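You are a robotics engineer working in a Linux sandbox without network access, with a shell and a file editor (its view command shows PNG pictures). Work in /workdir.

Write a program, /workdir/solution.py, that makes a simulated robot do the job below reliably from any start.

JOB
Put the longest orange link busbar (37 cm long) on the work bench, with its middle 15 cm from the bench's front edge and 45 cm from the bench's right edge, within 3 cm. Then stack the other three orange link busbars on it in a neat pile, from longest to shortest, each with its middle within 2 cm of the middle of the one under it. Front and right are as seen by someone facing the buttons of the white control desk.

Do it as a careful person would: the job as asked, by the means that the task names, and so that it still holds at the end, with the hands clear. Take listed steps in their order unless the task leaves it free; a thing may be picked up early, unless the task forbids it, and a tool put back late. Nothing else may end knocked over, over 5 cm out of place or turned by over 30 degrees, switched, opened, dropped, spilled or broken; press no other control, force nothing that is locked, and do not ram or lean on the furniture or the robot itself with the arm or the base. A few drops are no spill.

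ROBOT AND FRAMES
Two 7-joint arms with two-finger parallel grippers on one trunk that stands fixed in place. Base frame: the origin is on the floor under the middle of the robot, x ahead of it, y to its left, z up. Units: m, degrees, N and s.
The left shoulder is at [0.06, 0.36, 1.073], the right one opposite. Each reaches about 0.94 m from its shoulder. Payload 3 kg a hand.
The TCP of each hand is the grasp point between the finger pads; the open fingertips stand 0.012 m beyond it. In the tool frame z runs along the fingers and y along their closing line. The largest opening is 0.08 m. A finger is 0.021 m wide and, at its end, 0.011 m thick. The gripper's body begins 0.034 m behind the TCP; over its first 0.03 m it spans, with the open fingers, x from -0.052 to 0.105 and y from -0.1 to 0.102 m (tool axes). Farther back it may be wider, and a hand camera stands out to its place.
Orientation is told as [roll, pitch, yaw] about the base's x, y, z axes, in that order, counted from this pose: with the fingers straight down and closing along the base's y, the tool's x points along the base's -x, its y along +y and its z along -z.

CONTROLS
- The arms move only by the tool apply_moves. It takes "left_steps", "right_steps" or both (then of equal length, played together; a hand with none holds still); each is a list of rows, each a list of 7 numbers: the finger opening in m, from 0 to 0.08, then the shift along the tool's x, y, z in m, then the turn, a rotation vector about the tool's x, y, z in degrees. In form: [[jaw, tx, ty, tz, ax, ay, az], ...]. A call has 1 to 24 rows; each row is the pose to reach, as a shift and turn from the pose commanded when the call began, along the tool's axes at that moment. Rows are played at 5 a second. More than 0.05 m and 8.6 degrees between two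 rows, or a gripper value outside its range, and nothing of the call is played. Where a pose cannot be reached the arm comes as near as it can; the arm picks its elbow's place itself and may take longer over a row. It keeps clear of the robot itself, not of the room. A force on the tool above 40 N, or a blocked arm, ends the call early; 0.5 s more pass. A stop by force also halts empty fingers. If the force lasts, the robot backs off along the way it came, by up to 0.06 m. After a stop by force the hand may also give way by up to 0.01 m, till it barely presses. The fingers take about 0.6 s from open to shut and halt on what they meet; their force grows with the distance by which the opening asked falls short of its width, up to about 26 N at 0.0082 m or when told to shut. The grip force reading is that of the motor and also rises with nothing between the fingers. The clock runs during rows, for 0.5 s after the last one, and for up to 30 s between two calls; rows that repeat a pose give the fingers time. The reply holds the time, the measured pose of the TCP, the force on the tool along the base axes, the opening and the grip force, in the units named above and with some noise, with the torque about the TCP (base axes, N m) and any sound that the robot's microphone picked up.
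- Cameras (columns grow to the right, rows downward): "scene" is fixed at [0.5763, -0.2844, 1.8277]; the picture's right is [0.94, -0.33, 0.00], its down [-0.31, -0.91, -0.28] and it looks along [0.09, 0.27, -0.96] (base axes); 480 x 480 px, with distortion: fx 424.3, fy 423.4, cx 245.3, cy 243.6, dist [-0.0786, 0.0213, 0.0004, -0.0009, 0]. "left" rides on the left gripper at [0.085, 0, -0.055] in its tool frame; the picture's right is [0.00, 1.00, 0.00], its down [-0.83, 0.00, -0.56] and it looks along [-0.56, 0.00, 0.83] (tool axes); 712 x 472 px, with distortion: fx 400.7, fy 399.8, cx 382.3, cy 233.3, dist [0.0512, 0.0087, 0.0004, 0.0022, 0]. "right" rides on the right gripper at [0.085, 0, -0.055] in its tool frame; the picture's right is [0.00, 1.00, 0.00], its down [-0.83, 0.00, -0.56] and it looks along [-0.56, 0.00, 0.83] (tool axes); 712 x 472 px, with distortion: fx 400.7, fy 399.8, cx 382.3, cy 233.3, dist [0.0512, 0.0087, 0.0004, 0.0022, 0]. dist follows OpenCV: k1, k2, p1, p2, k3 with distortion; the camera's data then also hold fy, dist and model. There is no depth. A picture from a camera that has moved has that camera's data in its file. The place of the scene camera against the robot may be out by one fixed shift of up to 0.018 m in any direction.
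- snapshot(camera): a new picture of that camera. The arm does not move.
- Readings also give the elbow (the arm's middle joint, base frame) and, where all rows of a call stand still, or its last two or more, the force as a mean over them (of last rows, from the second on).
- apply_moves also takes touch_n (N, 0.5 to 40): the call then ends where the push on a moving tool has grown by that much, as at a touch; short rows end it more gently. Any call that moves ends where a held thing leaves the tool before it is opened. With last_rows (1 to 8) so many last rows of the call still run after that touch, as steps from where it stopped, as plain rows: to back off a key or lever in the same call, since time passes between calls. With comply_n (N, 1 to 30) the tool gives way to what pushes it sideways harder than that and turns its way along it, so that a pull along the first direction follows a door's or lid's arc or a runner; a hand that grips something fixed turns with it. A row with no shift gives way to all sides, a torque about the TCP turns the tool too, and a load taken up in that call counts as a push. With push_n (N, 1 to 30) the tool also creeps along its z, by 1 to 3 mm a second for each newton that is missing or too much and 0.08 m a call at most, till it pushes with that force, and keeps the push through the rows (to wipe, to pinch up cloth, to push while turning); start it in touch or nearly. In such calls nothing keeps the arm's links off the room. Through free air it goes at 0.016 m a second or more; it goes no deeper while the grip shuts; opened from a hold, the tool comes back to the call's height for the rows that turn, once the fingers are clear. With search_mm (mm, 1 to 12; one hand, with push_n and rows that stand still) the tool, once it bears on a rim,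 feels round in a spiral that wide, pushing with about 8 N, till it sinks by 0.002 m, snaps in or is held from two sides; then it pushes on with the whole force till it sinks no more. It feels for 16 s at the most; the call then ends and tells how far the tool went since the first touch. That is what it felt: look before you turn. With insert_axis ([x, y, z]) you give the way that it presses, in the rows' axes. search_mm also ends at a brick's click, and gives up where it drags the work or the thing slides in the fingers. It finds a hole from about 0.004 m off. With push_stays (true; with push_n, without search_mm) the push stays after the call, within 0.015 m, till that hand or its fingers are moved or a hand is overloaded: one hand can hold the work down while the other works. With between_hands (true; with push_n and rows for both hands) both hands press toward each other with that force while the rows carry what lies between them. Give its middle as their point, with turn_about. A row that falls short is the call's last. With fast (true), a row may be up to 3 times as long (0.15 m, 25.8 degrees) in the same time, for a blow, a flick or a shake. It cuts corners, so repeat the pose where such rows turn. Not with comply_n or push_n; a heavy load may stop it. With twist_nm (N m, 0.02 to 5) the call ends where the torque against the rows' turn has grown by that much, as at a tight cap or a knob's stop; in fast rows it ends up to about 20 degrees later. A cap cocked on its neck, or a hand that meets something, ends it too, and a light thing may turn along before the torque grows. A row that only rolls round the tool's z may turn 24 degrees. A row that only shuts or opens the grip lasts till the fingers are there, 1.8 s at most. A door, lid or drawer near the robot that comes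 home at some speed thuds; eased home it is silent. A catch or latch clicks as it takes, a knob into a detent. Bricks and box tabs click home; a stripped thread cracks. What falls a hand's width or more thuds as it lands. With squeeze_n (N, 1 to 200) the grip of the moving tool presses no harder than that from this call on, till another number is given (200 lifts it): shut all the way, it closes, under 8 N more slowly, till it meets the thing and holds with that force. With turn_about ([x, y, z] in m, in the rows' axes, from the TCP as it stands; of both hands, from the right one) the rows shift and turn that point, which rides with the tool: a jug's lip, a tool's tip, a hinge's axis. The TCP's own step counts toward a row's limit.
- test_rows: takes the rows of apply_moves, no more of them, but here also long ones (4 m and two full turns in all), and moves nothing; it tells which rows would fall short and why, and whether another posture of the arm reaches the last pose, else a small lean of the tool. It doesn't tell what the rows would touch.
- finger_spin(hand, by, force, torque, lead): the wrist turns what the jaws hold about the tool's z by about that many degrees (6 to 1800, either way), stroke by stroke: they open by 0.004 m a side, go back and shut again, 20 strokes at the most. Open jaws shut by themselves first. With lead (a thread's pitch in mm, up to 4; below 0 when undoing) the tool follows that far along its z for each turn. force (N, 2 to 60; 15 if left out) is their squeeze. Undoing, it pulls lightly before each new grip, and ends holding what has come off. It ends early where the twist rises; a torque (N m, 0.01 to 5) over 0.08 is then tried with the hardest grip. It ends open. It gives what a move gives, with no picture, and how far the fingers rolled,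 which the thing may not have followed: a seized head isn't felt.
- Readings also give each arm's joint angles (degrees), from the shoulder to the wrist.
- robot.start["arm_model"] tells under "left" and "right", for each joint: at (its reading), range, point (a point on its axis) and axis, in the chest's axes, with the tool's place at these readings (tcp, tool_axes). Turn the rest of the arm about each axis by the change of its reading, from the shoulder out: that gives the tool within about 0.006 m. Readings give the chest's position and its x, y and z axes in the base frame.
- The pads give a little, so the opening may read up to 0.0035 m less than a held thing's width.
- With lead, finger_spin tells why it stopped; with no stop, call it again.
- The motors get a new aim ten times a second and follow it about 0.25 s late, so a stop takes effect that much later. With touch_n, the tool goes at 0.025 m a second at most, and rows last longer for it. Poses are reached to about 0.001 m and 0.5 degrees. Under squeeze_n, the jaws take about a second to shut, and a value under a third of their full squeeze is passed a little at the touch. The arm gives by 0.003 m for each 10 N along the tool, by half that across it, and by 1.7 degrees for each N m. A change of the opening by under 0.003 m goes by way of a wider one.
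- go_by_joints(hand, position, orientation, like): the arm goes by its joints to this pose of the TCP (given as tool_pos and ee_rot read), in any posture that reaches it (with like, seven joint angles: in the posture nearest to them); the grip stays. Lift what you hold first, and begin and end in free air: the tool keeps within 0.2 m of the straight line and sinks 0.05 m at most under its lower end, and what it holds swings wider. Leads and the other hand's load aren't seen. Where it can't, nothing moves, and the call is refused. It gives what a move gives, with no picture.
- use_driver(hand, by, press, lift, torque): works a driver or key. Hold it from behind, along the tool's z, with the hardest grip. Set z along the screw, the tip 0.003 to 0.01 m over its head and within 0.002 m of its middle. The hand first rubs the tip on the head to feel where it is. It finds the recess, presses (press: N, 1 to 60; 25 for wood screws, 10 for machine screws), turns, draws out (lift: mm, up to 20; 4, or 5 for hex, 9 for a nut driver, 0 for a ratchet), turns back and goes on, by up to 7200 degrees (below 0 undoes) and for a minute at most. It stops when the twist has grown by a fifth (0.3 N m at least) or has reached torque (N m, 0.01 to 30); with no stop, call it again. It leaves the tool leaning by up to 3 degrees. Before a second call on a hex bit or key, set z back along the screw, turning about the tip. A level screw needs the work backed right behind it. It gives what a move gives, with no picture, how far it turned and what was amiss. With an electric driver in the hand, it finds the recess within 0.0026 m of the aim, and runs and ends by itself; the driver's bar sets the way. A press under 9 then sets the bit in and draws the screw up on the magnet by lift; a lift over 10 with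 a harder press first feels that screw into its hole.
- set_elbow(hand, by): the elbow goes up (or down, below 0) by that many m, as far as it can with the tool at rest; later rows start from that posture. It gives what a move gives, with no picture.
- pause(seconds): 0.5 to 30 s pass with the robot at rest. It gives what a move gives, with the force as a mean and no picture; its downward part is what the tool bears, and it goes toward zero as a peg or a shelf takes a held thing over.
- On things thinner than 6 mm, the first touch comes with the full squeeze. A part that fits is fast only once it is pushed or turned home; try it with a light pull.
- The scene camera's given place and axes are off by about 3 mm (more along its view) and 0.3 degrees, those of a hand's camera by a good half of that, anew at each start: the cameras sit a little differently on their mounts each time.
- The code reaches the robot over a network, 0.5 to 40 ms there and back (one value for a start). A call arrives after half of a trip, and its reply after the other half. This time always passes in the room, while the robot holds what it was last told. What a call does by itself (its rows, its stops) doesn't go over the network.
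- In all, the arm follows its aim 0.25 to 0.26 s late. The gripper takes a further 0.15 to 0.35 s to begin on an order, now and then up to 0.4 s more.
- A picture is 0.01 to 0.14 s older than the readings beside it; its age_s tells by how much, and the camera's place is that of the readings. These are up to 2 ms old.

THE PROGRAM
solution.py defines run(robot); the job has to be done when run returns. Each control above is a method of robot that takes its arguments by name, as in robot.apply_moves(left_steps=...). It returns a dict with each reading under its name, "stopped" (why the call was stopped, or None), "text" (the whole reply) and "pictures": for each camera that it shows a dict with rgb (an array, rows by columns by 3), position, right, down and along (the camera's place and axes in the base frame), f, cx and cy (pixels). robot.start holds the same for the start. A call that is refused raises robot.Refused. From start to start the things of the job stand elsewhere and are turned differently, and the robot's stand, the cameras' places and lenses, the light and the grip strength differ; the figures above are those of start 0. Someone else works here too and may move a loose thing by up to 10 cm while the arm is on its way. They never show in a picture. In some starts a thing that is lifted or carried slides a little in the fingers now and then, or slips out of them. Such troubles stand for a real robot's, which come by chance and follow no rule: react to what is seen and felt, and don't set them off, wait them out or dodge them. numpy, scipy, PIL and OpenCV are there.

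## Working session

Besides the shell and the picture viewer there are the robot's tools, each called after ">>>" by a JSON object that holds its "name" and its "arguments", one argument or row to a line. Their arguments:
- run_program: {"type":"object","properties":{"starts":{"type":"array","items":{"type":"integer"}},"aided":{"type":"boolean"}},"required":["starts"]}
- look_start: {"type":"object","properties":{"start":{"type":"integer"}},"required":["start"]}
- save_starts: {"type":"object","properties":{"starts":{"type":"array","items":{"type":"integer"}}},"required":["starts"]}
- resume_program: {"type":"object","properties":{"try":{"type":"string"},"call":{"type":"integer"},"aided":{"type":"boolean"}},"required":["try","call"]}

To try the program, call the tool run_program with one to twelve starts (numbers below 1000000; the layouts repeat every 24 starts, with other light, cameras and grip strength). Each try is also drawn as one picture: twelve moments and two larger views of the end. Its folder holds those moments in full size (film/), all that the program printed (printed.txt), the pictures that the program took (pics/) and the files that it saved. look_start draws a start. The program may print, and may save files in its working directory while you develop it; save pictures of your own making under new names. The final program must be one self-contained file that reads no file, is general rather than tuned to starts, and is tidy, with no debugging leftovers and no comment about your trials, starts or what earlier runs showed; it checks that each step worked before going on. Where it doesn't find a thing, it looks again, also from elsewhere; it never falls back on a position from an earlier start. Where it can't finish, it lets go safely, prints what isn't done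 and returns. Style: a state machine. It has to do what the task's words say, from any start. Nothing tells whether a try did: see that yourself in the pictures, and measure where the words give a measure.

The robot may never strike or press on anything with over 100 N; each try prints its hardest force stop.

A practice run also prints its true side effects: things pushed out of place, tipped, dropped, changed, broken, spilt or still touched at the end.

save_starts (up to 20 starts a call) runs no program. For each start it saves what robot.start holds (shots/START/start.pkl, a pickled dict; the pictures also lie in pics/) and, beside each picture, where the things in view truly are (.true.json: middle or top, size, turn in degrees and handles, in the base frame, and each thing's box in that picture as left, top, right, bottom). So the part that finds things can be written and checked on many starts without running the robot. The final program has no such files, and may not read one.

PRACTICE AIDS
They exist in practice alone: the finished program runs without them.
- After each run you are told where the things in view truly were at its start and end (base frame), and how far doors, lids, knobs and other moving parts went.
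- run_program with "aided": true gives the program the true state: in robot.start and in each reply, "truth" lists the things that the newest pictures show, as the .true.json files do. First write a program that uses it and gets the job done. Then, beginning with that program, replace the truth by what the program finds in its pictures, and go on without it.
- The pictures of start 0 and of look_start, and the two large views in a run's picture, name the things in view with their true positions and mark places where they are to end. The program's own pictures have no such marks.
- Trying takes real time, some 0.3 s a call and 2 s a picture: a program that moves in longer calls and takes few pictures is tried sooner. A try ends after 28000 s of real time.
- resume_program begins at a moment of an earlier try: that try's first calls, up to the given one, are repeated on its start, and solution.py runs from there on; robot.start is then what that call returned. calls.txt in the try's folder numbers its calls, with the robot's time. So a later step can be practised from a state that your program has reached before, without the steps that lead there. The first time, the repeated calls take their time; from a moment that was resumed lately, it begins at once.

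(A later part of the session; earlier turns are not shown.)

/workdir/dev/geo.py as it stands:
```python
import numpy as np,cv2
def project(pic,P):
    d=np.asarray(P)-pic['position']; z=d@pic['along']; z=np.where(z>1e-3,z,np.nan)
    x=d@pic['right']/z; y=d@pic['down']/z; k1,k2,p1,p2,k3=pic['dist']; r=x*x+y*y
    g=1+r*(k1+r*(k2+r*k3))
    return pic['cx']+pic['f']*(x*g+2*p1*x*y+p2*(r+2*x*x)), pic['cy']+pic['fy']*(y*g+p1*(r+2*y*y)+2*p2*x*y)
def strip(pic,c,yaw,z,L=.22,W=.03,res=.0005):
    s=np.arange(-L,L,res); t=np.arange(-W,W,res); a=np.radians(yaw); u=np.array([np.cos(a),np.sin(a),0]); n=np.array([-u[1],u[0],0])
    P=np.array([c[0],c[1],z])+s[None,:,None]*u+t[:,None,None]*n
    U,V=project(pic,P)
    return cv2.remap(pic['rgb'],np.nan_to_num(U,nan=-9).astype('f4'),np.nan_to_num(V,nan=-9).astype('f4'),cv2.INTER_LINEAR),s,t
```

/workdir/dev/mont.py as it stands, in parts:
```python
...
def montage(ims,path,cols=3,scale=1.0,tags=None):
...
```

>>> {"name": "run_program", "arguments": {
  "starts": [0,3,5,6,9,10,12,16,17,18,21,22],
  "aided": true
}}

```text
start 0: the program ran to its end; ended at 6 s after 6 calls; force stops 0; side effects: none; picture: runs/005_start0/film.png
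truly, at the start (base frame, m): link busbar middle [0.655, -0.248, 0.864], turned -90.0 degrees; bench front strip top [0.745, 0.59, 0.86], turned -90.0 degrees; link busbar middle [0.837, -0.149, 0.864], turned -47.0 degrees; link busbar middle [0.68, 0.2, 0.864], turned -90.0 degrees; link busbar middle [0.792, 0.216, 0.864], turned 90.0 degrees; main switch middle [0.915, 0.266, 0.927], turned to 90.0 degrees (shut 0.0, open 90.0); mode switch middle [0.915, 0.331, 0.927], turned to 0.0 degrees (shut 0.0, open 90.0); vacuum switch middle [0.915, 0.396, 0.927], turned to 0.0 degrees (shut 0.0, open 90.0); swing across button middle [0.915, 0.455, 0.923], slid to -0.0 (shut 0.0, open 0.004); lower button middle [0.915, 0.51, 0.923], slid to -0.0 (shut 0.0, open 0.004); knurled nut middle [0.96, 0.075, 0.901], turned -90.0 degrees; reset button middle [0.997, 0.4, 0.923], slid to -0.0 (shut 0.0, open 0.004)
truly, at the end (base frame, m): link busbar middle [0.655, -0.248, 0.864], turned -90.0 degrees; bench front strip top [0.745, 0.59, 0.86], turned -90.0 degrees; link busbar middle [0.837, -0.149, 0.864], turned -47.0 degrees; link busbar middle [0.68, 0.2, 0.864], turned -90.0 degrees; link busbar middle [0.792, 0.216, 0.864], turned 90.0 degrees
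truly, parts that move: main switch turns from 0 (shut) to 90 (open) degrees: 90 at the start, 90 to 90 on the way, 90 at the end; mode switch turns from 0 (shut) to 90 (open) degrees: 0 at the start, 0 to 0 on the way, 0 at the end; vacuum switch turns from 0 (shut) to 90 (open) degrees: 0 at the start, 0 to 0 on the way, 0 at the end; swing across button slides from 0 (shut) to 4 (open) mm: -0 at the start, -0 to -0 on the way, -0 at the end; lower button slides from 0 (shut) to 4 (open) mm: -0 at the start, -0 to -0 on the way, -0 at the end; reset button slides from 0 (shut) to 4 (open) mm: -0 at the start, -0 to -0 on the way, -0 at the end

start 3: the program ran to its end; ended at 7 s after 6 calls; force stops 0; side effects: none; picture: runs/005_start3/film.png
truly, at the start (base frame, m): link busbar middle [0.589, -0.175, 0.864], turned -90.0 degrees; link busbar middle [0.75, -0.104, 0.864], turned 86.0 degrees; link busbar middle [0.63, 0.2, 0.864], turned -90.0 degrees; link busbar middle [0.692, 0.207, 0.864], turned -98.0 degrees; main switch middle [0.865, 0.266, 0.927], turned to 90.0 degrees (shut 0.0, open 90.0); mode switch middle [0.865, 0.331, 0.927], turned to 0.0 degrees (shut 0.0, open 90.0); knurled nut middle [0.91, 0.075, 0.901], turned -90.0 degrees; vacuum switch middle [0.865, 0.396, 0.927], turned to 0.0 degrees (shut 0.0, open 90.0)
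truly, at the end (base frame, m): link busbar middle [0.589, -0.175, 0.864], turned -90.0 degrees; bench front strip top [0.695, 0.59, 0.86], turned -90.0 degrees; link busbar middle [0.75, -0.104, 0.864], turned 86.0 degrees; link busbar middle [0.63, 0.2, 0.864], turned -90.0 degrees; link busbar middle [0.692, 0.207, 0.864], turned -98.0 degrees
truly, parts that move: main switch turns from 0 (shut) to 90 (open) degrees: 90 at the start, 90 to 90 on the way, 90 at the end; mode switch turns from 0 (shut) to 90 (open) degrees: 0 at the start, 0 to 0 on the way, 0 at the end; vacuum switch turns from 0 (shut) to 90 (open) degrees: 0 at the start, 0 to 0 on the way, 0 at the end

start 5: the program ran to its end; ended at 7 s after 6 calls; force stops 0; side effects: none; picture: runs/005_start5/film.png
truly, at the start (base frame, m): link busbar middle [0.589, -0.155, 0.864], turned -90.0 degrees; link busbar middle [0.788, -0.149, 0.864], turned 143.0 degrees; link busbar middle [0.623, 0.233, 0.864], turned -61.0 degrees; link busbar middle [0.73, 0.2, 0.864], turned -90.0 degrees; main switch middle [0.865, 0.266, 0.927], turned to 90.0 degrees (shut 0.0, open 90.0); mode switch middle [0.865, 0.331, 0.927], turned to 0.0 degrees (shut 0.0, open 90.0); vacuum switch middle [0.865, 0.396, 0.927], turned to 0.0 degrees (shut 0.0, open 90.0); swing across button middle [0.865, 0.455, 0.923], slid to -0.0 (shut 0.0, open 0.004); knurled nut middle [0.91, 0.075, 0.901], turned -90.0 degrees; emergency stop button middle [0.988, 0.271, 0.944], slid to 0.0 (shut 0.0, open 0.008); speed switch middle [1.0, 0.344, 0.927], turned to 0.0 degrees (shut 0.0, open 90.0)
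truly, at the end (base frame, m): link busbar middle [0.589, -0.155, 0.864], turned -90.0 degrees; bench front strip top [0.695, 0.59, 0.86], turned -90.0 degrees; link busbar middle [0.788, -0.149, 0.864], turned 143.0 degrees; link busbar middle [0.623, 0.233, 0.864], turned -61.0 degrees; link busbar middle [0.73, 0.2, 0.864], turned -90.0 degrees
truly, parts that move: main switch turns from 0 (shut) to 90 (open) degrees: 90 at the start, 90 to 90 on the way, 90 at the end; mode switch turns from 0 (shut) to 90 (open) degrees: 0 at the start, 0 to 0 on the way, 0 at the end; vacuum switch turns from 0 (shut) to 90 (open) degrees: 0 at the start, 0 to 0 on the way, 0 at the end; swing across button slides from 0 (shut) to 4 (open) mm: -0 at the start, -0 to -0 on the way, -0 at the end; emergency stop button slides from 0 (shut) to 8 (open) mm: 0 at the start, 0 to 0 on the way, 0 at the end; speed switch turns from 0 (shut) to 90 (open) degrees: 0 at the start, 0 to 0 on the way, 0 at the end

start 6: the program ran to its end; ended at 7 s after 6 calls; force stops 0; side effects: none; picture: runs/005_start6/film.png
truly, at the start (base frame, m): link busbar middle [0.542, -0.247, 0.864], turned -90.0 degrees; link busbar middle [0.746, -0.185, 0.864], turned -87.0 degrees; link busbar middle [0.58, 0.2, 0.864], turned -90.0 degrees; link busbar middle [0.673, 0.263, 0.864], turned -103.0 degrees; main switch middle [0.815, 0.266, 0.927], turned to 90.0 degrees (shut 0.0, open 90.0); mode switch middle [0.815, 0.331, 0.927], turned to 0.0 degrees (shut 0.0, open 90.0); vacuum switch middle [0.815, 0.396, 0.927], turned to 0.0 degrees (shut 0.0, open 90.0); swing across button middle [0.815, 0.455, 0.923], slid to -0.0 (shut 0.0, open 0.004); lower button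 middle [0.815, 0.51, 0.923], slid to -0.0 (shut 0.0, open 0.004); reset button middle [0.897, 0.4, 0.923], slid to -0.0 (shut 0.0, open 0.004); emergency stop button middle [0.938, 0.271, 0.944], slid to 0.0 (shut 0.0, open 0.008); swing square button middle [0.885, 0.455, 0.923], slid to -0.0 (shut 0.0, open 0.004); speed switch middle [0.95, 0.344, 0.927], turned to 0.0 degrees (shut 0.0, open 90.0); knurled nut middle [0.86, 0.075, 0.901], turned -90.0 degrees; raise button middle [0.885, 0.51, 0.923], slid to -0.0 (shut 0.0, open 0.004); jog right button middle [0.848, 0.564, 0.923], slid to -0.0 (shut 0.0, open 0.004)
truly, at the end (base frame, m): link busbar middle [0.542, -0.247, 0.864], turned -90.0 degrees; bench front strip top [0.645, 0.59, 0.86], turned -90.0 degrees; link busbar middle [0.746, -0.185, 0.864], turned -87.0 degrees; link busbar middle [0.58, 0.2, 0.864], turned -90.0 degrees; link busbar middle [0.673, 0.263, 0.864], turned -103.0 degrees; main switch middle [0.815, 0.266, 0.927], turned to 90.0 degrees (shut 0.0, open 90.0); mode switch middle [0.815, 0.331, 0.927], turned to 0.0 degrees (shut 0.0, open 90.0)
truly, parts that move: main switch turns from 0 (shut) to 90 (open) degrees: 90 at the start, 90 to 90 on the way, 90 at the end; mode switch turns from 0 (shut) to 90 (open) degrees: 0 at the start, 0 to 0 on the way, 0 at the end; vacuum switch turns from 0 (shut) to 90 (open) degrees: 0 at the start, 0 to 0 on the way, 0 at the end; swing across button slides from 0 (shut) to 4 (open) mm: -0 at the start, -0 to -0 on the way, -0 at the end; lower button slides from 0 (shut) to 4 (open) mm: -0 at the start, -0 to -0 on the way, -0 at the end; reset button slides from 0 (shut) to 4 (open) mm: -0 at the start, -0 to -0 on the way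, -0 at the end; emergency stop button slides from 0 (shut) to 8 (open) mm: 0 at the start, 0 to 0 on the way, 0 at the end; swing square button slides from 0 (shut) to 4 (open) mm: -0 at the start, -0 to -0 on the way, -0 at the end

start 9: the program ran to its end; ended at 6 s after 6 calls; force stops 0; side effects: none; picture: runs/005_start9/film.png
truly, at the start (base frame, m): link busbar middle [0.598, -0.221, 0.864], turned -90.0 degrees; link busbar middle [0.787, -0.076, 0.864], turned -86.0 degrees; link busbar middle [0.63, 0.2, 0.864], turned -90.0 degrees; link busbar middle [0.737, 0.216, 0.864], turned 56.0 degrees; main switch middle [0.865, 0.266, 0.927], turned to 90.0 degrees (shut 0.0, open 90.0); mode switch middle [0.865, 0.331, 0.927], turned to 0.0 degrees (shut 0.0, open 90.0); vacuum switch middle [0.865, 0.396, 0.927], turned to 0.0 degrees (shut 0.0, open 90.0); swing across button middle [0.865, 0.455, 0.923], slid to -0.0 (shut 0.0, open 0.004); knurled nut middle [0.91, 0.075, 0.901], turned -90.0 degrees; used cap bin middle [0.915, -0.37, 0.882], turned -90.0 degrees
truly, at the end (base frame, m): link busbar middle [0.598, -0.221, 0.864], turned -90.0 degrees; bench front strip top [0.695, 0.59, 0.86], turned -90.0 degrees; link busbar middle [0.787, -0.076, 0.864], turned -86.0 degrees; link busbar middle [0.63, 0.2, 0.864], turned -90.0 degrees; link busbar middle [0.737, 0.216, 0.864], turned 56.0 degrees
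truly, parts that move: main switch turns from 0 (shut) to 90 (open) degrees: 90 at the start, 90 to 90 on the way, 90 at the end; mode switch turns from 0 (shut) to 90 (open) degrees: 0 at the start, 0 to 0 on the way, 0 at the end; vacuum switch turns from 0 (shut) to 90 (open) degrees: 0 at the start, 0 to 0 on the way, 0 at the end; swing across button slides from 0 (shut) to 4 (open) mm: -0 at the start, -0 to -0 on the way, -0 at the end

start 10: the program ran to its end; ended at 6 s after 6 calls; force stops 0; side effects: none; picture: runs/005_start10/film.png
truly, at the start (base frame, m): link busbar middle [0.613, -0.158, 0.864], turned -90.0 degrees; link busbar middle [0.797, -0.235, 0.864], turned -91.0 degrees; link busbar middle [0.63, 0.2, 0.864], turned -90.0 degrees; link busbar middle [0.717, 0.226, 0.864], turned -109.0 degrees; used cap bin middle [0.915, -0.37, 0.882], turned -90.0 degrees; main switch middle [0.865, 0.266, 0.927], turned to 90.0 degrees (shut 0.0, open 90.0); used port cap middle [0.935, -0.332, 0.875], turned -90.0 degrees
truly, at the end (base frame, m): link busbar middle [0.613, -0.158, 0.864], turned -90.0 degrees; bench front strip top [0.695, 0.59, 0.86], turned -90.0 degrees; link busbar middle [0.797, -0.235, 0.864], turned -91.0 degrees; link busbar middle [0.63, 0.2, 0.864], turned -90.0 degrees; link busbar middle [0.717, 0.226, 0.864], turned -109.0 degrees
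truly, parts that move: main switch turns from 0 (shut) to 90 (open) degrees: 90 at the start, 90 to 90 on the way, 90 at the end

start 12: the program ran to its end; ended at 6 s after 6 calls; force stops 0; side effects: none; picture: runs/005_start12/film.png
truly, at the start (base frame, m): link busbar middle [0.663, -0.185, 0.864], turned -90.0 degrees; bench front strip top [0.745, 0.59, 0.86], turned -90.0 degrees; link busbar middle [0.803, -0.229, 0.864], turned 100.0 degrees; link busbar middle [0.68, 0.251, 0.864], turned -101.0 degrees; link busbar middle [0.78, 0.2, 0.864], turned -90.0 degrees
truly, at the end (base frame, m): link busbar middle [0.663, -0.185, 0.864], turned -90.0 degrees; bench front strip top [0.745, 0.59, 0.86], turned -90.0 degrees; link busbar middle [0.803, -0.229, 0.864], turned 100.0 degrees; link busbar middle [0.68, 0.251, 0.864], turned -101.0 degrees; link busbar middle [0.78, 0.2, 0.864], turned -90.0 degrees

start 16: the program ran to its end; ended at 7 s after 6 calls; force stops 0; side effects: none; picture: runs/005_start16/film.png
truly, at the start (base frame, m): link busbar middle [0.587, -0.124, 0.864], turned -90.0 degrees; link busbar middle [0.788, -0.264, 0.864], turned -95.0 degrees; link busbar middle [0.63, 0.2, 0.864], turned -90.0 degrees; link busbar middle [0.729, 0.25, 0.864], turned 118.0 degrees; main switch middle [0.865, 0.266, 0.927], turned to 90.0 degrees (shut 0.0, open 90.0); used cap bin middle [0.915, -0.37, 0.882], turned -90.0 degrees; used port cap middle [0.935, -0.332, 0.875], turned -90.0 degrees; mode switch middle [0.865, 0.331, 0.927], turned to 0.0 degrees (shut 0.0, open 90.0); used port cap middle [0.961, -0.366, 0.875], turned -90.0 degrees; used port cap middle [0.973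, -0.335, 0.875], turned -90.0 degrees; degreaser bottle trigger middle [0.915, -0.557, 1.04], turned to -0.0 degrees (shut 0.0, open 20.0); vacuum switch middle [0.865, 0.396, 0.927], turned to 0.0 degrees (shut 0.0, open 90.0); knurled nut middle [0.91, 0.075, 0.901], turned -90.0 degrees
truly, at the end (base frame, m): link busbar middle [0.587, -0.124, 0.864], turned -90.0 degrees; bench front strip top [0.695, 0.59, 0.86], turned -90.0 degrees; link busbar middle [0.788, -0.264, 0.864], turned -95.0 degrees; link busbar middle [0.63, 0.2, 0.864], turned -90.0 degrees; link busbar middle [0.729, 0.25, 0.864], turned 118.0 degrees
truly, parts that move: main switch turns from 0 (shut) to 90 (open) degrees: 90 at the start, 90 to 90 on the way, 90 at the end; mode switch turns from 0 (shut) to 90 (open) degrees: 0 at the start, 0 to 0 on the way, 0 at the end; degreaser bottle trigger turns from 0 (shut) to 20 (open) degrees: -0 at the start, -0 to -0 on the way, -0 at the end; vacuum switch turns from 0 (shut) to 90 (open) degrees: 0 at the start, 0 to 0 on the way, 0 at the end

start 17: the program ran to its end; ended at 7 s after 6 calls; force stops 0; side effects: none; picture: runs/005_start17/film.png
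truly, at the start (base frame, m): link busbar middle [0.594, -0.341, 0.864], turned -90.0 degrees; link busbar middle [0.801, -0.289, 0.864], turned 90.0 degrees; link busbar middle [0.63, 0.15, 0.864], turned -90.0 degrees; link busbar middle [0.73, 0.15, 0.864], turned -90.0 degrees; main switch middle [0.865, 0.216, 0.927], turned to 90.0 degrees (shut 0.0, open 90.0); used cap bin middle [0.915, -0.42, 0.882], turned -90.0 degrees; degreaser bottle trigger middle [0.915, -0.607, 1.04], turned to -0.0 degrees (shut 0.0, open 20.0); used port cap middle [0.935, -0.382, 0.875], turned -90.0 degrees; mode switch middle [0.865, 0.281, 0.927], turned to 0.0 degrees (shut 0.0, open 90.0); degreaser bottle middle [0.93, -0.58, 0.972], turned 60.0 degrees
truly, at the end (base frame, m): link busbar middle [0.594, -0.341, 0.864], turned -90.0 degrees; bench front strip top [0.695, 0.54, 0.86], turned -90.0 degrees; link busbar middle [0.801, -0.289, 0.864], turned 90.0 degrees; link busbar middle [0.63, 0.15, 0.864], turned -90.0 degrees; link busbar middle [0.73, 0.15, 0.864], turned -90.0 degrees
truly, parts that move: main switch turns from 0 (shut) to 90 (open) degrees: 90 at the start, 90 to 90 on the way, 90 at the end; degreaser bottle trigger turns from 0 (shut) to 20 (open) degrees: -0 at the start, -0 to -0 on the way, -0 at the end; mode switch turns from 0 (shut) to 90 (open) degrees: 0 at the start, 0 to 0 on the way, 0 at the end

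start 18: the program ran to its end; ended at 6 s after 6 calls; force stops 0; side effects: none; picture: runs/005_start18/film.png
truly, at the start (base frame, m): link busbar middle [0.532, -0.363, 0.864], turned -90.0 degrees; bench front strip top [0.645, 0.54, 0.86], turned -90.0 degrees; link busbar middle [0.705, -0.344, 0.864], turned -85.0 degrees; link busbar middle [0.58, 0.15, 0.864], turned -90.0 degrees; link busbar middle [0.68, 0.15, 0.864], turned -90.0 degrees; main switch middle [0.815, 0.216, 0.927], turned to 90.0 degrees (shut 0.0, open 90.0); mode switch middle [0.815, 0.281, 0.927], turned to 0.0 degrees (shut 0.0, open 90.0); vacuum switch middle [0.815, 0.346, 0.927], turned to 0.0 degrees (shut 0.0, open 90.0); degreaser bottle trigger middle [0.865, -0.607, 1.04], turned to -0.0 degrees (shut 0.0, open 20.0); used cap bin middle [0.865, -0.42, 0.882], turned -90.0 degrees; knurled nut middle [0.86, 0.025, 0.901], turned -90.0 degrees; used port cap middle [0.885, -0.382, 0.875], turned -90.0 degrees; degreaser bottle middle [0.88, -0.58, 0.972], turned 60.0 degrees; swing across button middle [0.815, 0.405, 0.923], slid to -0.0 (shut 0.0, open 0.004); used port cap middle [0.911, -0.416, 0.875], turned -90.0 degrees; emergency stop button middle [0.938, 0.221, 0.944], slid to 0.0 (shut 0.0, open 0.008)
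truly, at the end (base frame, m): link busbar middle [0.532, -0.363, 0.864], turned -90.0 degrees; bench front strip top [0.645, 0.54, 0.86], turned -90.0 degrees; link busbar middle [0.705, -0.344, 0.864], turned -85.0 degrees; link busbar middle [0.58, 0.15, 0.864], turned -90.0 degrees; link busbar middle [0.68, 0.15, 0.864], turned -90.0 degrees; mode switch middle [0.815, 0.281, 0.927], turned to 0.0 degrees (shut 0.0, open 90.0); main switch middle [0.815, 0.216, 0.927], turned to 90.0 degrees (shut 0.0, open 90.0); vacuum switch middle [0.815, 0.346, 0.927], turned to 0.0 degrees (shut 0.0, open 90.0)
truly, parts that move: main switch turns from 0 (shut) to 90 (open) degrees: 90 at the start, 90 to 90 on the way, 90 at the end; mode switch turns from 0 (shut) to 90 (open) degrees: 0 at the start, 0 to 0 on the way, 0 at the end; vacuum switch turns from 0 (shut) to 90 (open) degrees: 0 at the start, 0 to 0 on the way, 0 at the end; degreaser bottle trigger turns from 0 (shut) to 20 (open) degrees: -0 at the start, -0 to -0 on the way, -0 at the end; swing across button slides from 0 (shut) to 4 (open) mm: -0 at the start, -0 to -0 on the way, -0 at the end; emergency stop button slides from 0 (shut) to 8 (open) mm: 0 at the start, 0 to 0 on the way, 0 at the end

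start 21: the program ran to its end; ended at 6 s after 6 calls; force stops 0; side effects: none; picture: runs/005_start21/film.png
truly, at the start (base frame, m): link busbar middle [0.593, -0.166, 0.864], turned -90.0 degrees; bench front strip top [0.695, 0.54, 0.86], turned -90.0 degrees; link busbar middle [0.791, -0.156, 0.864], turned 102.0 degrees; link busbar middle [0.63, 0.15, 0.864], turned -90.0 degrees; link busbar middle [0.73, 0.15, 0.864], turned -90.0 degrees; main switch middle [0.865, 0.216, 0.927], turned to 90.0 degrees (shut 0.0, open 90.0); mode switch middle [0.865, 0.281, 0.927], turned to 0.0 degrees (shut 0.0, open 90.0); vacuum switch middle [0.865, 0.346, 0.927], turned to 0.0 degrees (shut 0.0, open 90.0); swing across button middle [0.865, 0.405, 0.923], slid to -0.0 (shut 0.0, open 0.004); knurled nut middle [0.91, 0.025, 0.901], turned -90.0 degrees; emergency stop button middle [0.988, 0.221, 0.944], slid to 0.0 (shut 0.0, open 0.008)
truly, at the end (base frame, m): link busbar middle [0.593, -0.166, 0.864], turned -90.0 degrees; bench front strip top [0.695, 0.54, 0.86], turned -90.0 degrees; link busbar middle [0.791, -0.156, 0.864], turned 102.0 degrees; link busbar middle [0.63, 0.15, 0.864], turned -90.0 degrees; link busbar middle [0.73, 0.15, 0.864], turned -90.0 degrees
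truly, parts that move: main switch turns from 0 (shut) to 90 (open) degrees: 90 at the start, 90 to 90 on the way, 90 at the end; mode switch turns from 0 (shut) to 90 (open) degrees: 0 at the start, 0 to 0 on the way, 0 at the end; vacuum switch turns from 0 (shut) to 90 (open) degrees: 0 at the start, 0 to 0 on the way, 0 at the end; swing across button slides from 0 (shut) to 4 (open) mm: -0 at the start, -0 to -0 on the way, -0 at the end; emergency stop button slides from 0 (shut) to 8 (open) mm: 0 at the start, 0 to 0 on the way, 0 at the end

start 22: the program ran to its end; ended at 6 s after 6 calls; force stops 0; side effects: none; picture: runs/005_start22/film.png
truly, at the start (base frame, m): link busbar middle [0.584, -0.112, 0.864], turned -90.0 degrees; bench front strip top [0.695, 0.59, 0.86], turned -90.0 degrees; link busbar middle [0.786, -0.112, 0.864], turned 97.0 degrees; link busbar middle [0.63, 0.2, 0.864], turned -90.0 degrees; link busbar middle [0.718, 0.263, 0.864], turned 80.0 degrees; mode switch middle [0.865, 0.331, 0.927], turned to 0.0 degrees (shut 0.0, open 90.0); main switch middle [0.865, 0.266, 0.927], turned to 90.0 degrees (shut 0.0, open 90.0); vacuum switch middle [0.865, 0.396, 0.927], turned to 0.0 degrees (shut 0.0, open 90.0); used cap bin middle [0.915, -0.37, 0.882], turned -90.0 degrees; swing across button middle [0.865, 0.455, 0.923], slid to -0.0 (shut 0.0, open 0.004); used port cap middle [0.935, -0.332, 0.875], turned -90.0 degrees; used port cap middle [0.961, -0.366, 0.875], turned -90.0 degrees; used port cap middle [0.973, -0.335, 0.875], turned -90.0 degrees; degreaser bottle middle [0.93, -0.53, 0.972], turned 60.0 degrees; reset button middle [0.947, 0.4, 0.923], slid to -0.0 (shut 0.0, open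 0.004); used port cap middle [0.975, -0.403, 0.875], turned -90.0 degrees
truly, at the end (base frame, m): link busbar middle [0.584, -0.112, 0.864], turned -90.0 degrees; bench front strip top [0.695, 0.59, 0.86], turned -90.0 degrees; link busbar middle [0.786, -0.112, 0.864], turned 97.0 degrees; link busbar middle [0.63, 0.2, 0.864], turned -90.0 degrees; link busbar middle [0.718, 0.263, 0.864], turned 80.0 degrees
truly, parts that move: mode switch turns from 0 (shut) to 90 (open) degrees: 0 at the start, 0 to 0 on the way, 0 at the end; main switch turns from 0 (shut) to 90 (open) degrees: 90 at the start, 90 to 90 on the way, 90 at the end; vacuum switch turns from 0 (shut) to 90 (open) degrees: 0 at the start, 0 to 0 on the way, 0 at the end; swing across button slides from 0 (shut) to 4 (open) mm: -0 at the start, -0 to -0 on the way, -0 at the end; reset button slides from 0 (shut) to 4 (open) mm: -0 at the start, -0 to -0 on the way, -0 at the end
```

```bash
cd /workdir
cat > dev/data.py <<'E'
import pickle,glob,json,re,numpy as np
from scipy.spatial.transform import Rotation as Rot
R0=np.diag([-1.,1,-1])
FRONT={};RIGHT={};BARS={}
for i in range(24):
    th=[t for c in('scene','left','right') for t in json.load(open(f'/workdir/shots/{i}/pics/000_{c}.true.json'))['things']]
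    BARS[i]={t['size'][0]:t for t in th if t['name']=='link busbar'}
    m=[t for t in th if t['name']=='main switch']; m=m[0]['centre'] if m else [.915,.266]
    FRONT[i]=m[0]-.31; RIGHT[i]=m[1]-.876
def starts():
    for i in range(24):
        s=pickle.load(open(f'/workdir/shots/{i}/start.pkl','rb'))
        for h in('right','left'):
            yield dict(start=i,tag='start',hand=h,pic=s['pictures'][h],pose=(np.array(s[h+'_tool_pos']),R0),jaw=.08,truth=list(BARS[i].values()))
def logs(pat):
    for f in sorted(glob.glob(f'/workdir/runs/{pat}/log.pkl'),key=lambda f:(f.split('_start')[0],int(re.search(r'start(\d+)',f).group(1)))):
        yield int(re.search(r'start(\d+)',f).group(1)),pickle.load(open(f,'rb'))
E
cat > dev/t2.py <<'E'
import sys;sys.path.insert(0,'dev')
from geo import *; from data import *; from mont import montage
E=list(starts())+[dict(e,start=i) for i,l in logs('005_*') for e in l]
rows=[]
for e in E:
    rgb=e['pic']['rgb'].astype('f4'); px=rgb[:330:4,::4].reshape(-1,3); g=px[(px.max(1)-px.min(1))<.3*px.max(1)]
    w=np.median(g/g.mean(1,keepdims=True).clip(1),0)
    for L,b in BARS[e['start']].items():
        im,s,t=strip(e['pic'],b['centre'],b['yaw'],.868,res=.001); im=im/w
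        S=(im[...,0]-im[...,2])/im[...,0].clip(1); H=(im[...,1]-im[...,2])/(im[...,0]-im[...,2]).clip(1)
        c=np.abs(t)<.004; Sm=np.median(S[c],0); Hm=np.median(H[c],0); ok=im[c].sum((0,2))>0
        sl=(np.abs(s)>.033)&(np.abs(s)<L/2-.032)&ok&(Sm>.2)
        if sl.sum()<100: continue
        cu=[np.percentile(Sm[(g*s>L/2-.019)&(g*s<L/2-.005)],75) for g in(-1,1)]
        rows.append([*np.percentile(Sm[sl],[3,50]),*np.percentile(Hm[sl],[3,97]),max(cu),max(cu)/np.median(Sm[sl]),np.median(Sm[np.abs(s)<.02])])
rows=np.array(rows); print(len(rows)); print('Slo Smed Hlo Hhi cu ratio label'); print(np.round(np.percentile(rows,[0,2,10,50,90,98,100],axis=0),2))
L=list(logs('005_*'))
montage([l[0]['pic']['rgb'] for i,l in L],'dev/m.png',4,.6,[i for i,l in L])
E
python3 dev/t2.py
```

```text
231
Slo Smed Hlo Hhi cu ratio label
[[ 0.24  0.66  0.31  0.33  0.    0.   -0.07]
 [ 0.66  0.7   0.32  0.34  0.29  0.39  0.  ]
 [ 0.69  0.73  0.33  0.36  0.38  0.51  0.14]
 [ 0.77  0.8   0.36  0.38  0.47  0.59  0.26]
 [ 0.82  0.84  0.39  0.41  0.53  0.68  0.31]
 [ 0.84  0.85  0.43  0.45  0.56  0.7   0.33]
 [ 0.85  0.86  0.45  0.47  0.61  0.75  0.35]]
```

View /workdir/dev/m.png

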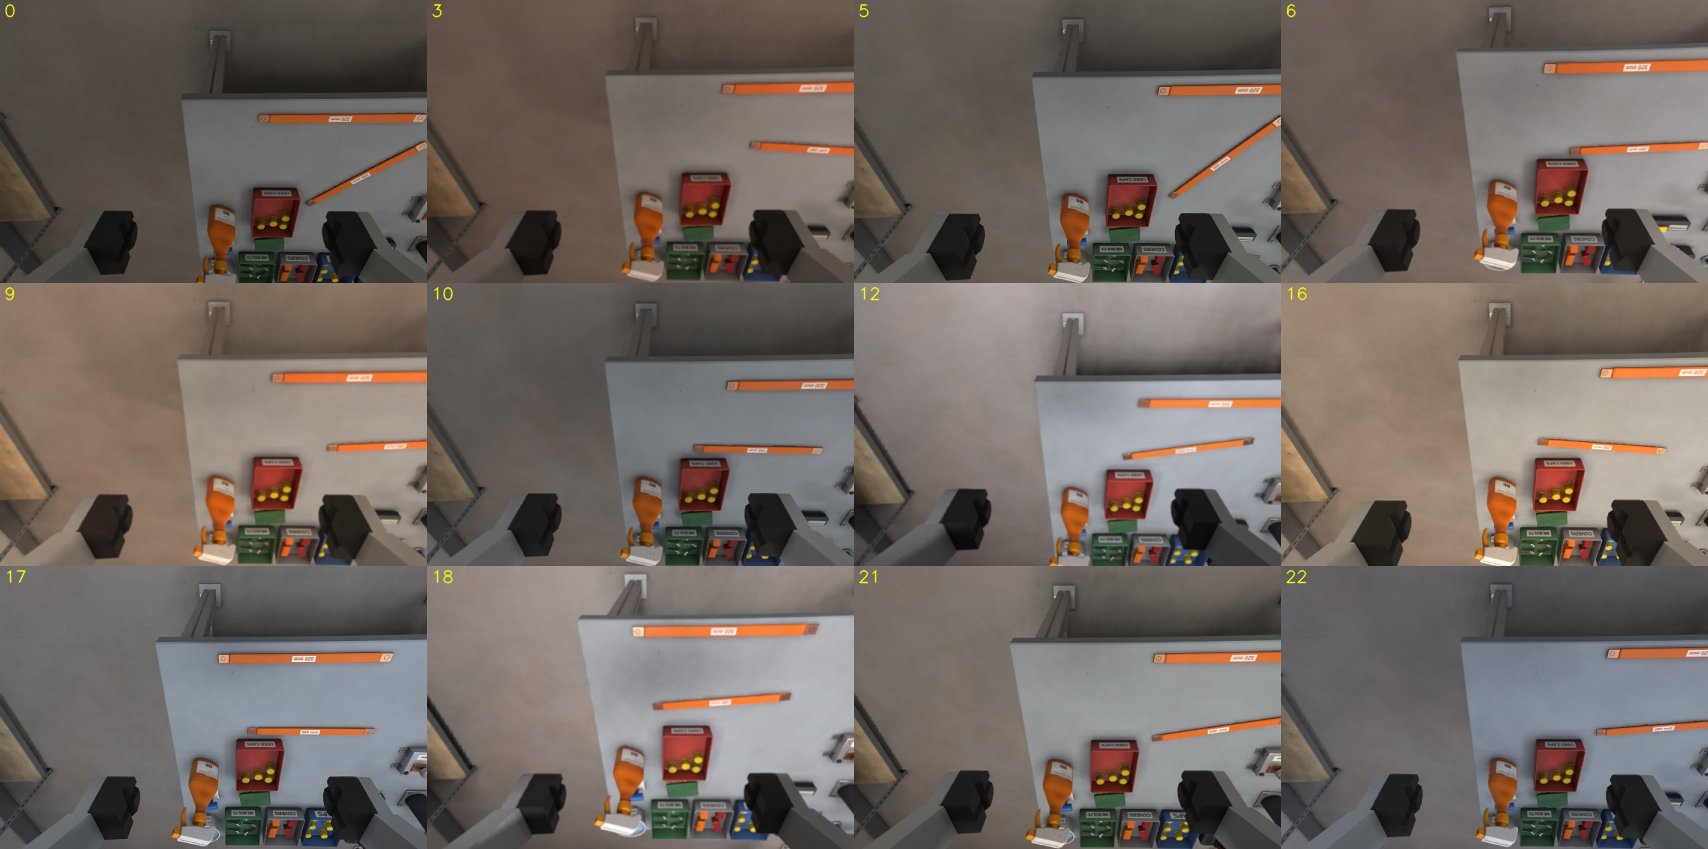

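```bash
cd /workdir; mkdir -p src; cat > src/a_see.py <<'E'
"""Piles four link busbars, longest first, at a measured spot of the work bench.

A state machine looks at the bench with the hand cameras, plans one move of one
bar, does it under the eye of the camera and the force sensor, and looks again.
Lengths are in m and angles in radians, in the robot's base frame.
"""
from dataclasses import dataclass, replace
from enum import Enum, auto

import cv2
import numpy as np
from scipy import ndimage
from scipy.spatial.transform import Rotation

# The job.
FROM_FRONT, FROM_RIGHT = 0.15, 0.45

# A link busbar: an orange sleeve with a label in its middle and two bare ends.
BAR_LENGTHS = (0.368, 0.328, 0.288, 0.248)
BAR_WIDTH, BAR_HEIGHT, BARE_END = 0.022, 0.008, 0.024
LABEL_LENGTH, LABEL_WIDTH = 0.050, 0.014

# The gripper.
FINGERTIP = 0.012
FULL_OPENING = 0.08

# The map of the bench's surroundings: its cell and its extent.
CELL = 0.004
MAP_X, MAP_Y = np.arange(0.2, 1.3, CELL), np.arange(-1.2, 1.0, CELL)


# ---------------------------------------------------------------- geometry

def heading(yaw):
    return np.stack([np.cos(yaw), np.sin(yaw)], axis=-1)


def across(yaw):
    return heading(yaw + np.pi / 2)


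def half_turn(angle):
    """The angle folded into +-90 degrees: a bar looks the same from both ends."""
    return (angle + np.pi / 2) % np.pi - np.pi / 2


def at_height(xy, z):
    return np.concatenate([xy, np.full(np.shape(xy)[:-1] + (1,), z)], axis=-1)


def map_points():
    return np.stack(np.meshgrid(MAP_X, MAP_Y, indexing="ij"), axis=-1)


@dataclass(frozen=True)
class Bar:
    """Where a bar lies; its level is the number of bars under it."""
    length: float
    middle: np.ndarray
    yaw: float
    level: int = 0

    def points(self):
        count = int(self.length / 0.006)
        return self.middle + np.linspace(-0.5, 0.5, count)[:, None] * self.length * heading(self.yaw)

    def gap(self, points):
        """The distance of points from the bar's outline, below 0 inside it."""
        along = np.abs((points - self.middle) @ heading(self.yaw)) - self.length / 2
        aside = np.abs((points - self.middle) @ across(self.yaw)) - BAR_WIDTH / 2
        outside = np.hypot(np.maximum(along, 0), np.maximum(aside, 0))
        return outside + np.minimum(np.maximum(along, aside), 0)

    def lies_like(self, other, along, aside, degrees):
        shift = self.middle - other.middle
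        return (abs(shift @ heading(other.yaw)) <= along and abs(shift @ across(other.yaw)) <= aside
                and abs(half_turn(self.yaw - other.yaw)) <= np.radians(degrees))


# ------------------------------------------------------------------ seeing

class View:
    """A hand camera's picture, to be sampled at points of the room."""

    def __init__(self, picture, tcp, tool_axes, opening):
        self.picture = picture
        self.usable = self._beside_fingers(tcp, tool_axes, opening)
        rgb = cv2.GaussianBlur(picture["rgb"].astype(np.float32), (0, 0), 0.7) + 1
        grey = rgb[self.usable & (np.ptp(rgb, axis=2) < 0.35 * rgb.max(axis=2))][::7]
        self.rgb = rgb / np.median(grey / grey.mean(axis=1, keepdims=True), axis=0)
        self.sleeve = self._sleeve()

    def _beside_fingers(self, tcp, tool_axes, opening):
        usable = np.ones(self.picture["rgb"].shape[:2], np.uint8)
        for side in (-1, 1):
            corners = np.array([[x, side * (opening / 2 + y), z] for x in (-0.014, 0.014)
                                for y, z in ((-0.002, 0.015), (0.017, 0.015), (-0.002, -0.03), (0.034, -0.03))])
            pixels = np.stack(self.pixels(tcp + corners @ tool_axes.T), axis=-1)
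            cv2.fillConvexPoly(usable, cv2.convexHull(pixels.astype(np.int32)), 0)
        return usable.astype(bool)

    def _sleeve(self):
        """For each pixel: 1 on a sleeve's strong orange, -1 off it, 0 where a finger hides it."""
        red, green, blue = np.moveaxis(self.rgb, 2, 0)
        hue = (green - blue) / np.maximum(red - blue, 1)
        strength = np.where((hue > 0.24) & (hue < 0.58) & (red > 35), (red - blue) / red, 0)
        strong = strength[self.usable & (strength > 0.6)]
        limit = 0.81 * np.median(strong) if strong.size > 200 else 0.62
        return (np.clip((strength - limit) / 0.07, -1, 1) * self.usable).astype(np.float32)

    def pixels(self, points):
        picture = self.picture
        rays = points - picture["position"]
        depth = np.maximum(rays @ picture["along"], 1e-3)
        x, y = rays @ picture["right"] / depth, rays @ picture["down"] / depth
        x, y = np.clip(x, -4, 4), np.clip(y, -4, 4)
        k1, k2, p1, p2, k3 = picture["dist"]
        r2 = x * x + y * y
        gain = 1 + r2 * (k1 + r2 * (k2 + r2 * k3))
        column = picture["cx"] + picture["f"] * (x * gain + 2 * p1 * x * y + p2 * (r2 + 2 * x * x))
        row = picture["cy"] + picture["fy"] * (y * gain + p1 * (r2 + 2 * y * y) + 2 * p2 * x * y)
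        return column.astype(np.float32), row.astype(np.float32)

    def sample(self, layer, xy, z):
        """A layer's values at a 2-D array of places at one height; 0 outside the picture."""
        return cv2.remap(np.asarray(layer, np.float32), *self.pixels(at_height(xy, z)), cv2.INTER_LINEAR)

    def shows(self, xy, z):
        return self.sample(self.usable, xy[None], z)[0] > 0.9


@dataclass
class Sighting:
    bar: Bar
    score: float
    fit: float
    label_edges: int
    ends: int

    @property
    def placed(self):
        """Whether enough was seen to tell where the bar's middle is."""
        return self.label_edges + self.ends > 0

    @property
    def measured(self):
        """Whether enough was seen to tell the bar's length."""
        return self.ends == 2 or (self.ends == 1 and self.label_edges == 2)


def bar_pattern(length, step, labelled):
    """A bar from above: positive on the sleeve; negative on the label, the bare ends and beside it."""
    along = np.abs(ticks(length / 2, step))[None, :]
    aside = np.abs(ticks(BAR_WIDTH / 2 + 0.004, step))[:, None]

    def box(half_length, half_width):
        return (np.clip((half_length - along) / step + 0.5, 0, 1)
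                * np.clip((half_width - aside) / step + 0.5, 0, 1))

    half_sleeve = length / 2 - BARE_END
    sleeve = box(half_sleeve, BAR_WIDTH / 2)
    beside = box(half_sleeve, 1.0) - sleeve
    bare = box(length / 2, BAR_WIDTH / 2) - sleeve
    label = box(LABEL_LENGTH / 2, LABEL_WIDTH / 2) * labelled
    return (sleeve - 0.5 * beside - bare - 2.5 * label).astype(np.float32)


def ticks(half, step):
    count = int(np.ceil(half / step))
    return np.arange(-count, count + 1) * step


def best_match(view, guess, z, kinds, along, aside, turns, step):
    """The best place near the guess for one of the kinds, each a length and whether its label is up."""
    patterns = [bar_pattern(length, step, labelled) for length, labelled in kinds]
    s = ticks(max(length for length, _ in kinds) / 2 + along + step, step)
    t = ticks(BAR_WIDTH / 2 + 0.004 + aside + step, step)
    best = None
    for yaw in guess.yaw + turns:
        places = guess.middle + s[None, :, None] * heading(yaw) + t[:, None, None] * across(yaw)
        strip = view.sample(view.sleeve, places, z)
        for (length, labelled), pattern in zip(kinds, patterns):
            scores = cv2.matchTemplate(strip, pattern, cv2.TM_CCORR)
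            _, score, _, (column, row) = cv2.minMaxLoc(scores)
            if best is None or score > best[0]:
                rows, columns = pattern.shape
                weight = np.abs(strip[row:row + rows, column:column + columns] * pattern).sum()
                middle = places[row + rows // 2, column + columns // 2]
                best = score, score / max(weight, 1.0), replace(guess, length=length, middle=middle, yaw=yaw), labelled
    score, fit, bar, labelled = best
    return score * step ** 2, fit, bar, labelled


def locate(view, guess, z, along=0.03, aside=0.02, degrees=10, lengths=None):
    """Looks near the guess for a bar whose top is at height z."""
    kinds = [(length, labelled) for length in lengths or [guess.length] for labelled in (True, False)]
    _, _, bar, labelled = best_match(view, guess, z, kinds, along, aside, np.radians(ticks(degrees, 1.5)), 0.002)
    score, fit, bar, labelled = best_match(view, bar, z, [(bar.length, labelled)], 0.005, 0.003,
                                           np.radians(ticks(1.5, 0.3)), 0.0005)

    def edges_seen(distance):
        return sum(view.shows(bar.middle + side * (distance + np.array([[-0.006], [0.006]])) * heading(bar.yaw), z).all()
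                   for side in (-1, 1))

    if fit < 0.65 or score < 0.05 * BAR_WIDTH:
        return None
    return Sighting(bar, score, fit, int(edges_seen(LABEL_LENGTH / 2)) * labelled, int(edges_seen(bar.length / 2 - BARE_END)))


def find_bars(view, z):
    """All bars that the view shows well enough to tell their length, with their tops at height z."""
    places = map_points()
    sleeve = view.sample(view.sleeve, places, z)
    offsets = np.stack(np.meshgrid(ticks(0.04, CELL), ticks(0.04, CELL), indexing="ij"), axis=-1)
    yaws = np.radians(np.arange(0, 180, 7.5))
    answers = []
    for yaw in yaws:
        gap = Bar(0.06, np.zeros(2), yaw).gap(offsets)
        core = gap < -0.003
        flanks = (gap > 0.003) & (gap < 0.011) & (np.abs(offsets @ heading(yaw)) < 0.03)
        answers.append(cv2.filter2D(sleeve, -1, (0.6 * core / core.sum() - 0.4 * flanks / flanks.sum())))
    strength, direction = np.max(answers, axis=0), np.argmax(answers, axis=0)
    found = []
    for _ in range(16):
        peak = np.unravel_index(strength.argmax(), strength.shape)
        if strength[peak] < 0.55:
            break
        piece = Bar(0.08, places[peak], yaws[direction[peak]])
        strength[piece.gap(places) < 0.006] = 0
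        seen = locate(view, piece, z, along=0.15, aside=0.016, degrees=7.5, lengths=BAR_LENGTHS)
        if seen:
            strength[seen.bar.gap(places) < 0.002] = 0
            if seen.measured:
                found.append(seen)
    return found


def height_of_bars(pairs, lowest, highest):
    """The height at which the sleeves in both views of each pair fall on one another, or None."""
    places = map_points()
    heights = np.arange(lowest, highest, 0.004)
    shares = []
    for z in heights:
        both = either = 0
        for first, second in pairs:
            a, b = first.sample(first.sleeve, places, z), second.sample(second.sleeve, places, z)
            both += np.sum((a > 0) & (b > 0))
            either += np.sum(((a > 0) | (b > 0)) & (a * b != 0))
        shares.append(both / (either + 100))
    shares = ndimage.gaussian_filter1d(shares, 1.0)
    return float(heights[shares.argmax()]) if shares.max() > 0.3 else None


def bare_bench(view, z, bars):
    """The map's cells where the view shows the bare bench top: the even surface that the bars lie on."""
    shade = np.log(cv2.GaussianBlur(view.rgb, (0, 0), 1.3) + 8)
    slope = np.hypot(cv2.Sobel(shade, -1, 1, 0, scale=1 / 8), cv2.Sobel(shade, -1, 0, 1, scale=1 / 8)).max(axis=2)
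    even = view.usable & (slope < max(0.009, 3.5 * np.median(slope)))
    seeds = np.concatenate([bar.points() + side * 0.024 * across(bar.yaw) for bar in bars for side in (-1, 1)])
    seeds = seeds[view.sample(even, seeds[None], z)[0] > 0.99]
    if len(seeds) < 10:
        return np.zeros((len(MAP_X), len(MAP_Y)), bool)
    columns, rows = (np.rint(axis).astype(int) for axis in view.pixels(at_height(seeds, z)))
    tint = cv2.GaussianBlur(shade - shade.mean(axis=2, keepdims=True), (0, 0), 2)
    even &= np.linalg.norm(tint - np.median(tint[rows, columns], axis=0), axis=2) < 0.06
    disc = cv2.getStructuringElement(cv2.MORPH_ELLIPSE, (7, 7))
    parts, _ = ndimage.label(cv2.erode(even.astype(np.uint8), disc))
    hits = np.bincount(parts[rows, columns], minlength=parts.max() + 1)
    hits[0] = 0
    bare = cv2.dilate((hits[parts] >= 5).astype(np.uint8), disc, iterations=2).astype(bool)
    holes, _ = ndimage.label(~bare)
    bare |= np.bincount(holes.ravel())[holes] < 120
    return view.sample(bare & view.usable, map_points(), z) > 0.5


def straight_edge(bare, seen, axis):
    """The line (a point and its direction) along which the bench begins on that axis of the map, or None."""
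    places = map_points()
    if axis == 1:
        bare, seen, places = bare.T, seen.T, places.swapaxes(0, 1)
    lanes = np.flatnonzero(bare.any(axis=0))
    first = bare[:, lanes].argmax(axis=0)
    in_view = seen[np.maximum(first - 5, 0), lanes]
    points = places[first, lanes][in_view]
    if len(points) < 40:
        return None
    best = None
    for yaw in np.pi / 2 * (1 - axis) + np.radians(ticks(15, 0.5)):
        distances = points @ across(yaw)
        near = np.abs(distances[:, None] - distances[None, :]) < 0.005
        on_line = near[near.sum(axis=1).argmax()]
        if best is None or on_line.sum() > best.sum():
            best = on_line
    if best.sum() < max(40, 0.5 * len(points)):
        return None
    middle = points[best].mean(axis=0)
    direction = np.linalg.svd(points[best] - middle, full_matrices=False)[2][0]
    return middle, direction * np.sign(direction[1 - axis])
E
cat > dev/t3.py <<'E'
import sys,time;sys.path[:0]=['dev','src']
from data import *; from mont import montage
from a_see import *
def V(e): return View(e['pic'],*e['pose'],e['jaw'])
E=list(starts())+[dict(e,start=i) for i,l in logs('005_*') for e in l]
errs=[];t0=time.time();got={}
for e in E:
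    v=V(e)
    for s in find_bars(v,.868):
        b=BARS[e['start']][s.bar.length]; d=s.bar.middle-b['centre'][:2]; dy=np.degrees(half_turn(s.bar.yaw-np.radians(b['yaw'])))
        errs.append([*d*1000,dy,s.fit]); got.setdefault((e['start'],e['tag']),set()).add(s.bar.length)
        if np.hypot(*d)>.008 or abs(dy)>1.6 or s.fit<.75: print(e['start'],e['tag'],e['hand'],s.bar.length,np.round(d,4),round(dy,1),round(s.fit,2),s.label_edges,s.ends)
print((time.time()-t0)/len(E),len(errs)); print(np.round(np.percentile(errs,[0,5,50,95,100],axis=0),2))
print({k:v for k,v in got.items() if len(v)<4 and k[1]!='start'})
E
python3 dev/t3.py
```

```text
9 start left 0.248 [-0.0088  0.003 ] 0.1 0.88 2 2
10 start left 0.248 [-0.008  0.001] -0.2 0.91 2 2
11 start left 0.248 [-0.0095 -0.0028] -0.3 0.84 2 1
12 start right 0.328 [-0.0077 -0.0027] 0.2 0.92 2 2
16 start right 0.368 [ 0.2015 -0.1424] -5.1 0.77 2 2
20 start right 0.328 [-0.0083  0.0036] 1.0 0.81 2 1
21 start left 0.248 [-0.0095  0.001 ] -0.3 0.86 2 2
21 start left 0.248 [-0.0073  0.0005] 3.0 0.78 2 2
0 a right 0.368 [ 0.5244 -0.2787] -88.2 0.74 0 2
0 a right 0.368 [ 0.5207 -0.2931] -82.8 0.7 0 2
0 a right 0.368 [ 0.524  -0.2875] 89.7 0.73 0 2
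0 a right 0.368 [ 0.534  -0.2742] 85.5 0.68 0 2
0 a right 0.328 [ 0.3501 -0.3703] 34.1 0.75 0 2
3 a right 0.368 [ 0.5004 -0.3679] -84.0 0.68 0 2
3 a right 0.328 [ 0.3547 -0.4297] -87.2 0.76 0 2
3 a right 0.328 [ 0.3674 -0.4165] 80.5 0.68 0 2
5 a right 0.368 [ 0.5083 -0.3895] -83.7 0.7 0 2
5 a right 0.328 [ 0.3344 -0.3746] 23.5 0.72 0 2
6 a right 0.288 [ 0.467  -0.7184] 76.5 0.77 0 2
6 a right 0.368 [ 0.473  -0.2935] -84.9 0.68 0 2
9 a right 0.328 [ 0.3204 -0.4632] 81.2 0.72 0 2
9 a right 0.328 [ 0.32   -0.4659] 83.0 0.72 0 2
9 a right 0.328 [ 0.3217 -0.4611] 80.0 0.72 0 2
9 a right 0.328 [ 0.3201 -0.4656] 83.0 0.72 0 2
9 a right 0.328 [ 0.3268 -0.4575] 77.6 0.7 0 2
9 a right 0.328 [ 0.333  -0.4537] 72.5 0.65 0 2
9 a left 0.248 [-0.0078  0.0017] -0.2 0.91 2 2
9 a left 0.328 [-0.0096  0.0036] -0.1 0.92 2 2
9 b left 0.328 [-0.0075  0.0033] -0.1 0.93 2 2
10 a right 0.368 [ 0.4873 -0.3861] -83.4 0.71 0 2
10 a right 0.328 [ 0.3276 -0.2887] 77.5 0.7 0 2
10 a left 0.248 [-0.0073  0.0033] -0.2 0.92 2 2
10 a left 0.328 [-0.009   0.0085] 0.4 0.91 2 1
10 b left 0.328 [-0.0068  0.007 ] 0.1 0.9 2 1
12 a right 0.328 [-0.0058 -0.0065] 0.2 0.79 2 2
12 a right 0.328 [ 0.3728 -0.2969] 68.0 0.75 0 2
12 a right 0.328 [ 0.324  -0.3185] 86.3 0.66 0 2
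16 a right 0.368 [ 0.5182 -0.4226] -84.9 0.65 0 2
16 a right 0.328 [ 0.3369 -0.2699] 87.2 0.77 0 2
16 a right 0.328 [ 0.3388 -0.2662] 86.0 0.75 0 2
16 a right 0.328 [ 0.3416 -0.2591] 81.5 0.75 0 2
17 a right 0.368 [ 0.495 -0.265] -88.5 0.7 0 2
17 a right 0.328 [ 0.3118 -0.2969] 81.0 0.72 0 2
17 a right 0.368 [ 0.495  -0.2641] -87.9 0.7 0 2
17 a right 0.328 [ 0.31   -0.3062] 76.5 0.74 0 2
18 a right 0.288 [ 0.4707 -0.7373] 69.0 0.77 0 2
18 a right 0.328 [ 0.329  -0.2633] 88.3 0.69 0 2
18 b right 0.328 [ 0.2984 -0.3167] 34.3 0.71 0 2
18 b right 0.288 [ 0.419  -0.8327] 51.0 0.75 0 2
18 b right 0.288 [ 0.4196 -0.8331] 49.5 0.74 0 2
18 b right 0.328 [ 0.2983 -0.3169] 34.6 0.71 0 2
21 a right 0.368 [ 0.501 -0.438] -88.5 0.7 0 2
21 a right 0.328 [ 0.3258 -0.4259] 69.0 0.71 0 2
21 a right 0.368 [ 0.501 -0.438] -88.5 0.7 0 2
21 a right 0.328 [ 0.3253 -0.4294] 61.5 0.72 0 2
21 a left 0.248 [-0.008  0.001] 0.0 0.92 2 2
21 a left 0.328 [-0.0084  0.0039] 0.0 0.92 2 1
22 a right 0.368 [ 0.5072 -0.4292] -83.4 0.71 0 2
22 a right 0.328 [ 0.3198 -0.4203] 77.0 0.74 0 2
22 a right 0.328 [ 0.3252 -0.4113] 80.0 0.74 0 2
22 a right 0.328 [ 0.3326 -0.4092] 69.5 0.69 0 2
2.8172202284137406 251
[[-9.5600e+00 -8.3308e+02 -8.8500e+01  6.5000e-01]
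 [-7.4000e+00 -4.2956e+02 -4.3950e+01  7.0000e-01]
 [-2.4900e+00 -1.0000e+00  0.0000e+00  9.1000e-01]
 [ 4.8012e+02  2.9500e+00  8.0000e+01  9.6000e-01]
 [ 5.3396e+02  8.5000e+00  8.9700e+01  9.8000e-01]]
{(6, 'b'): {0.328, 0.248, 0.288}, (18, 'b'): {0.328, 0.248, 0.288}}
```

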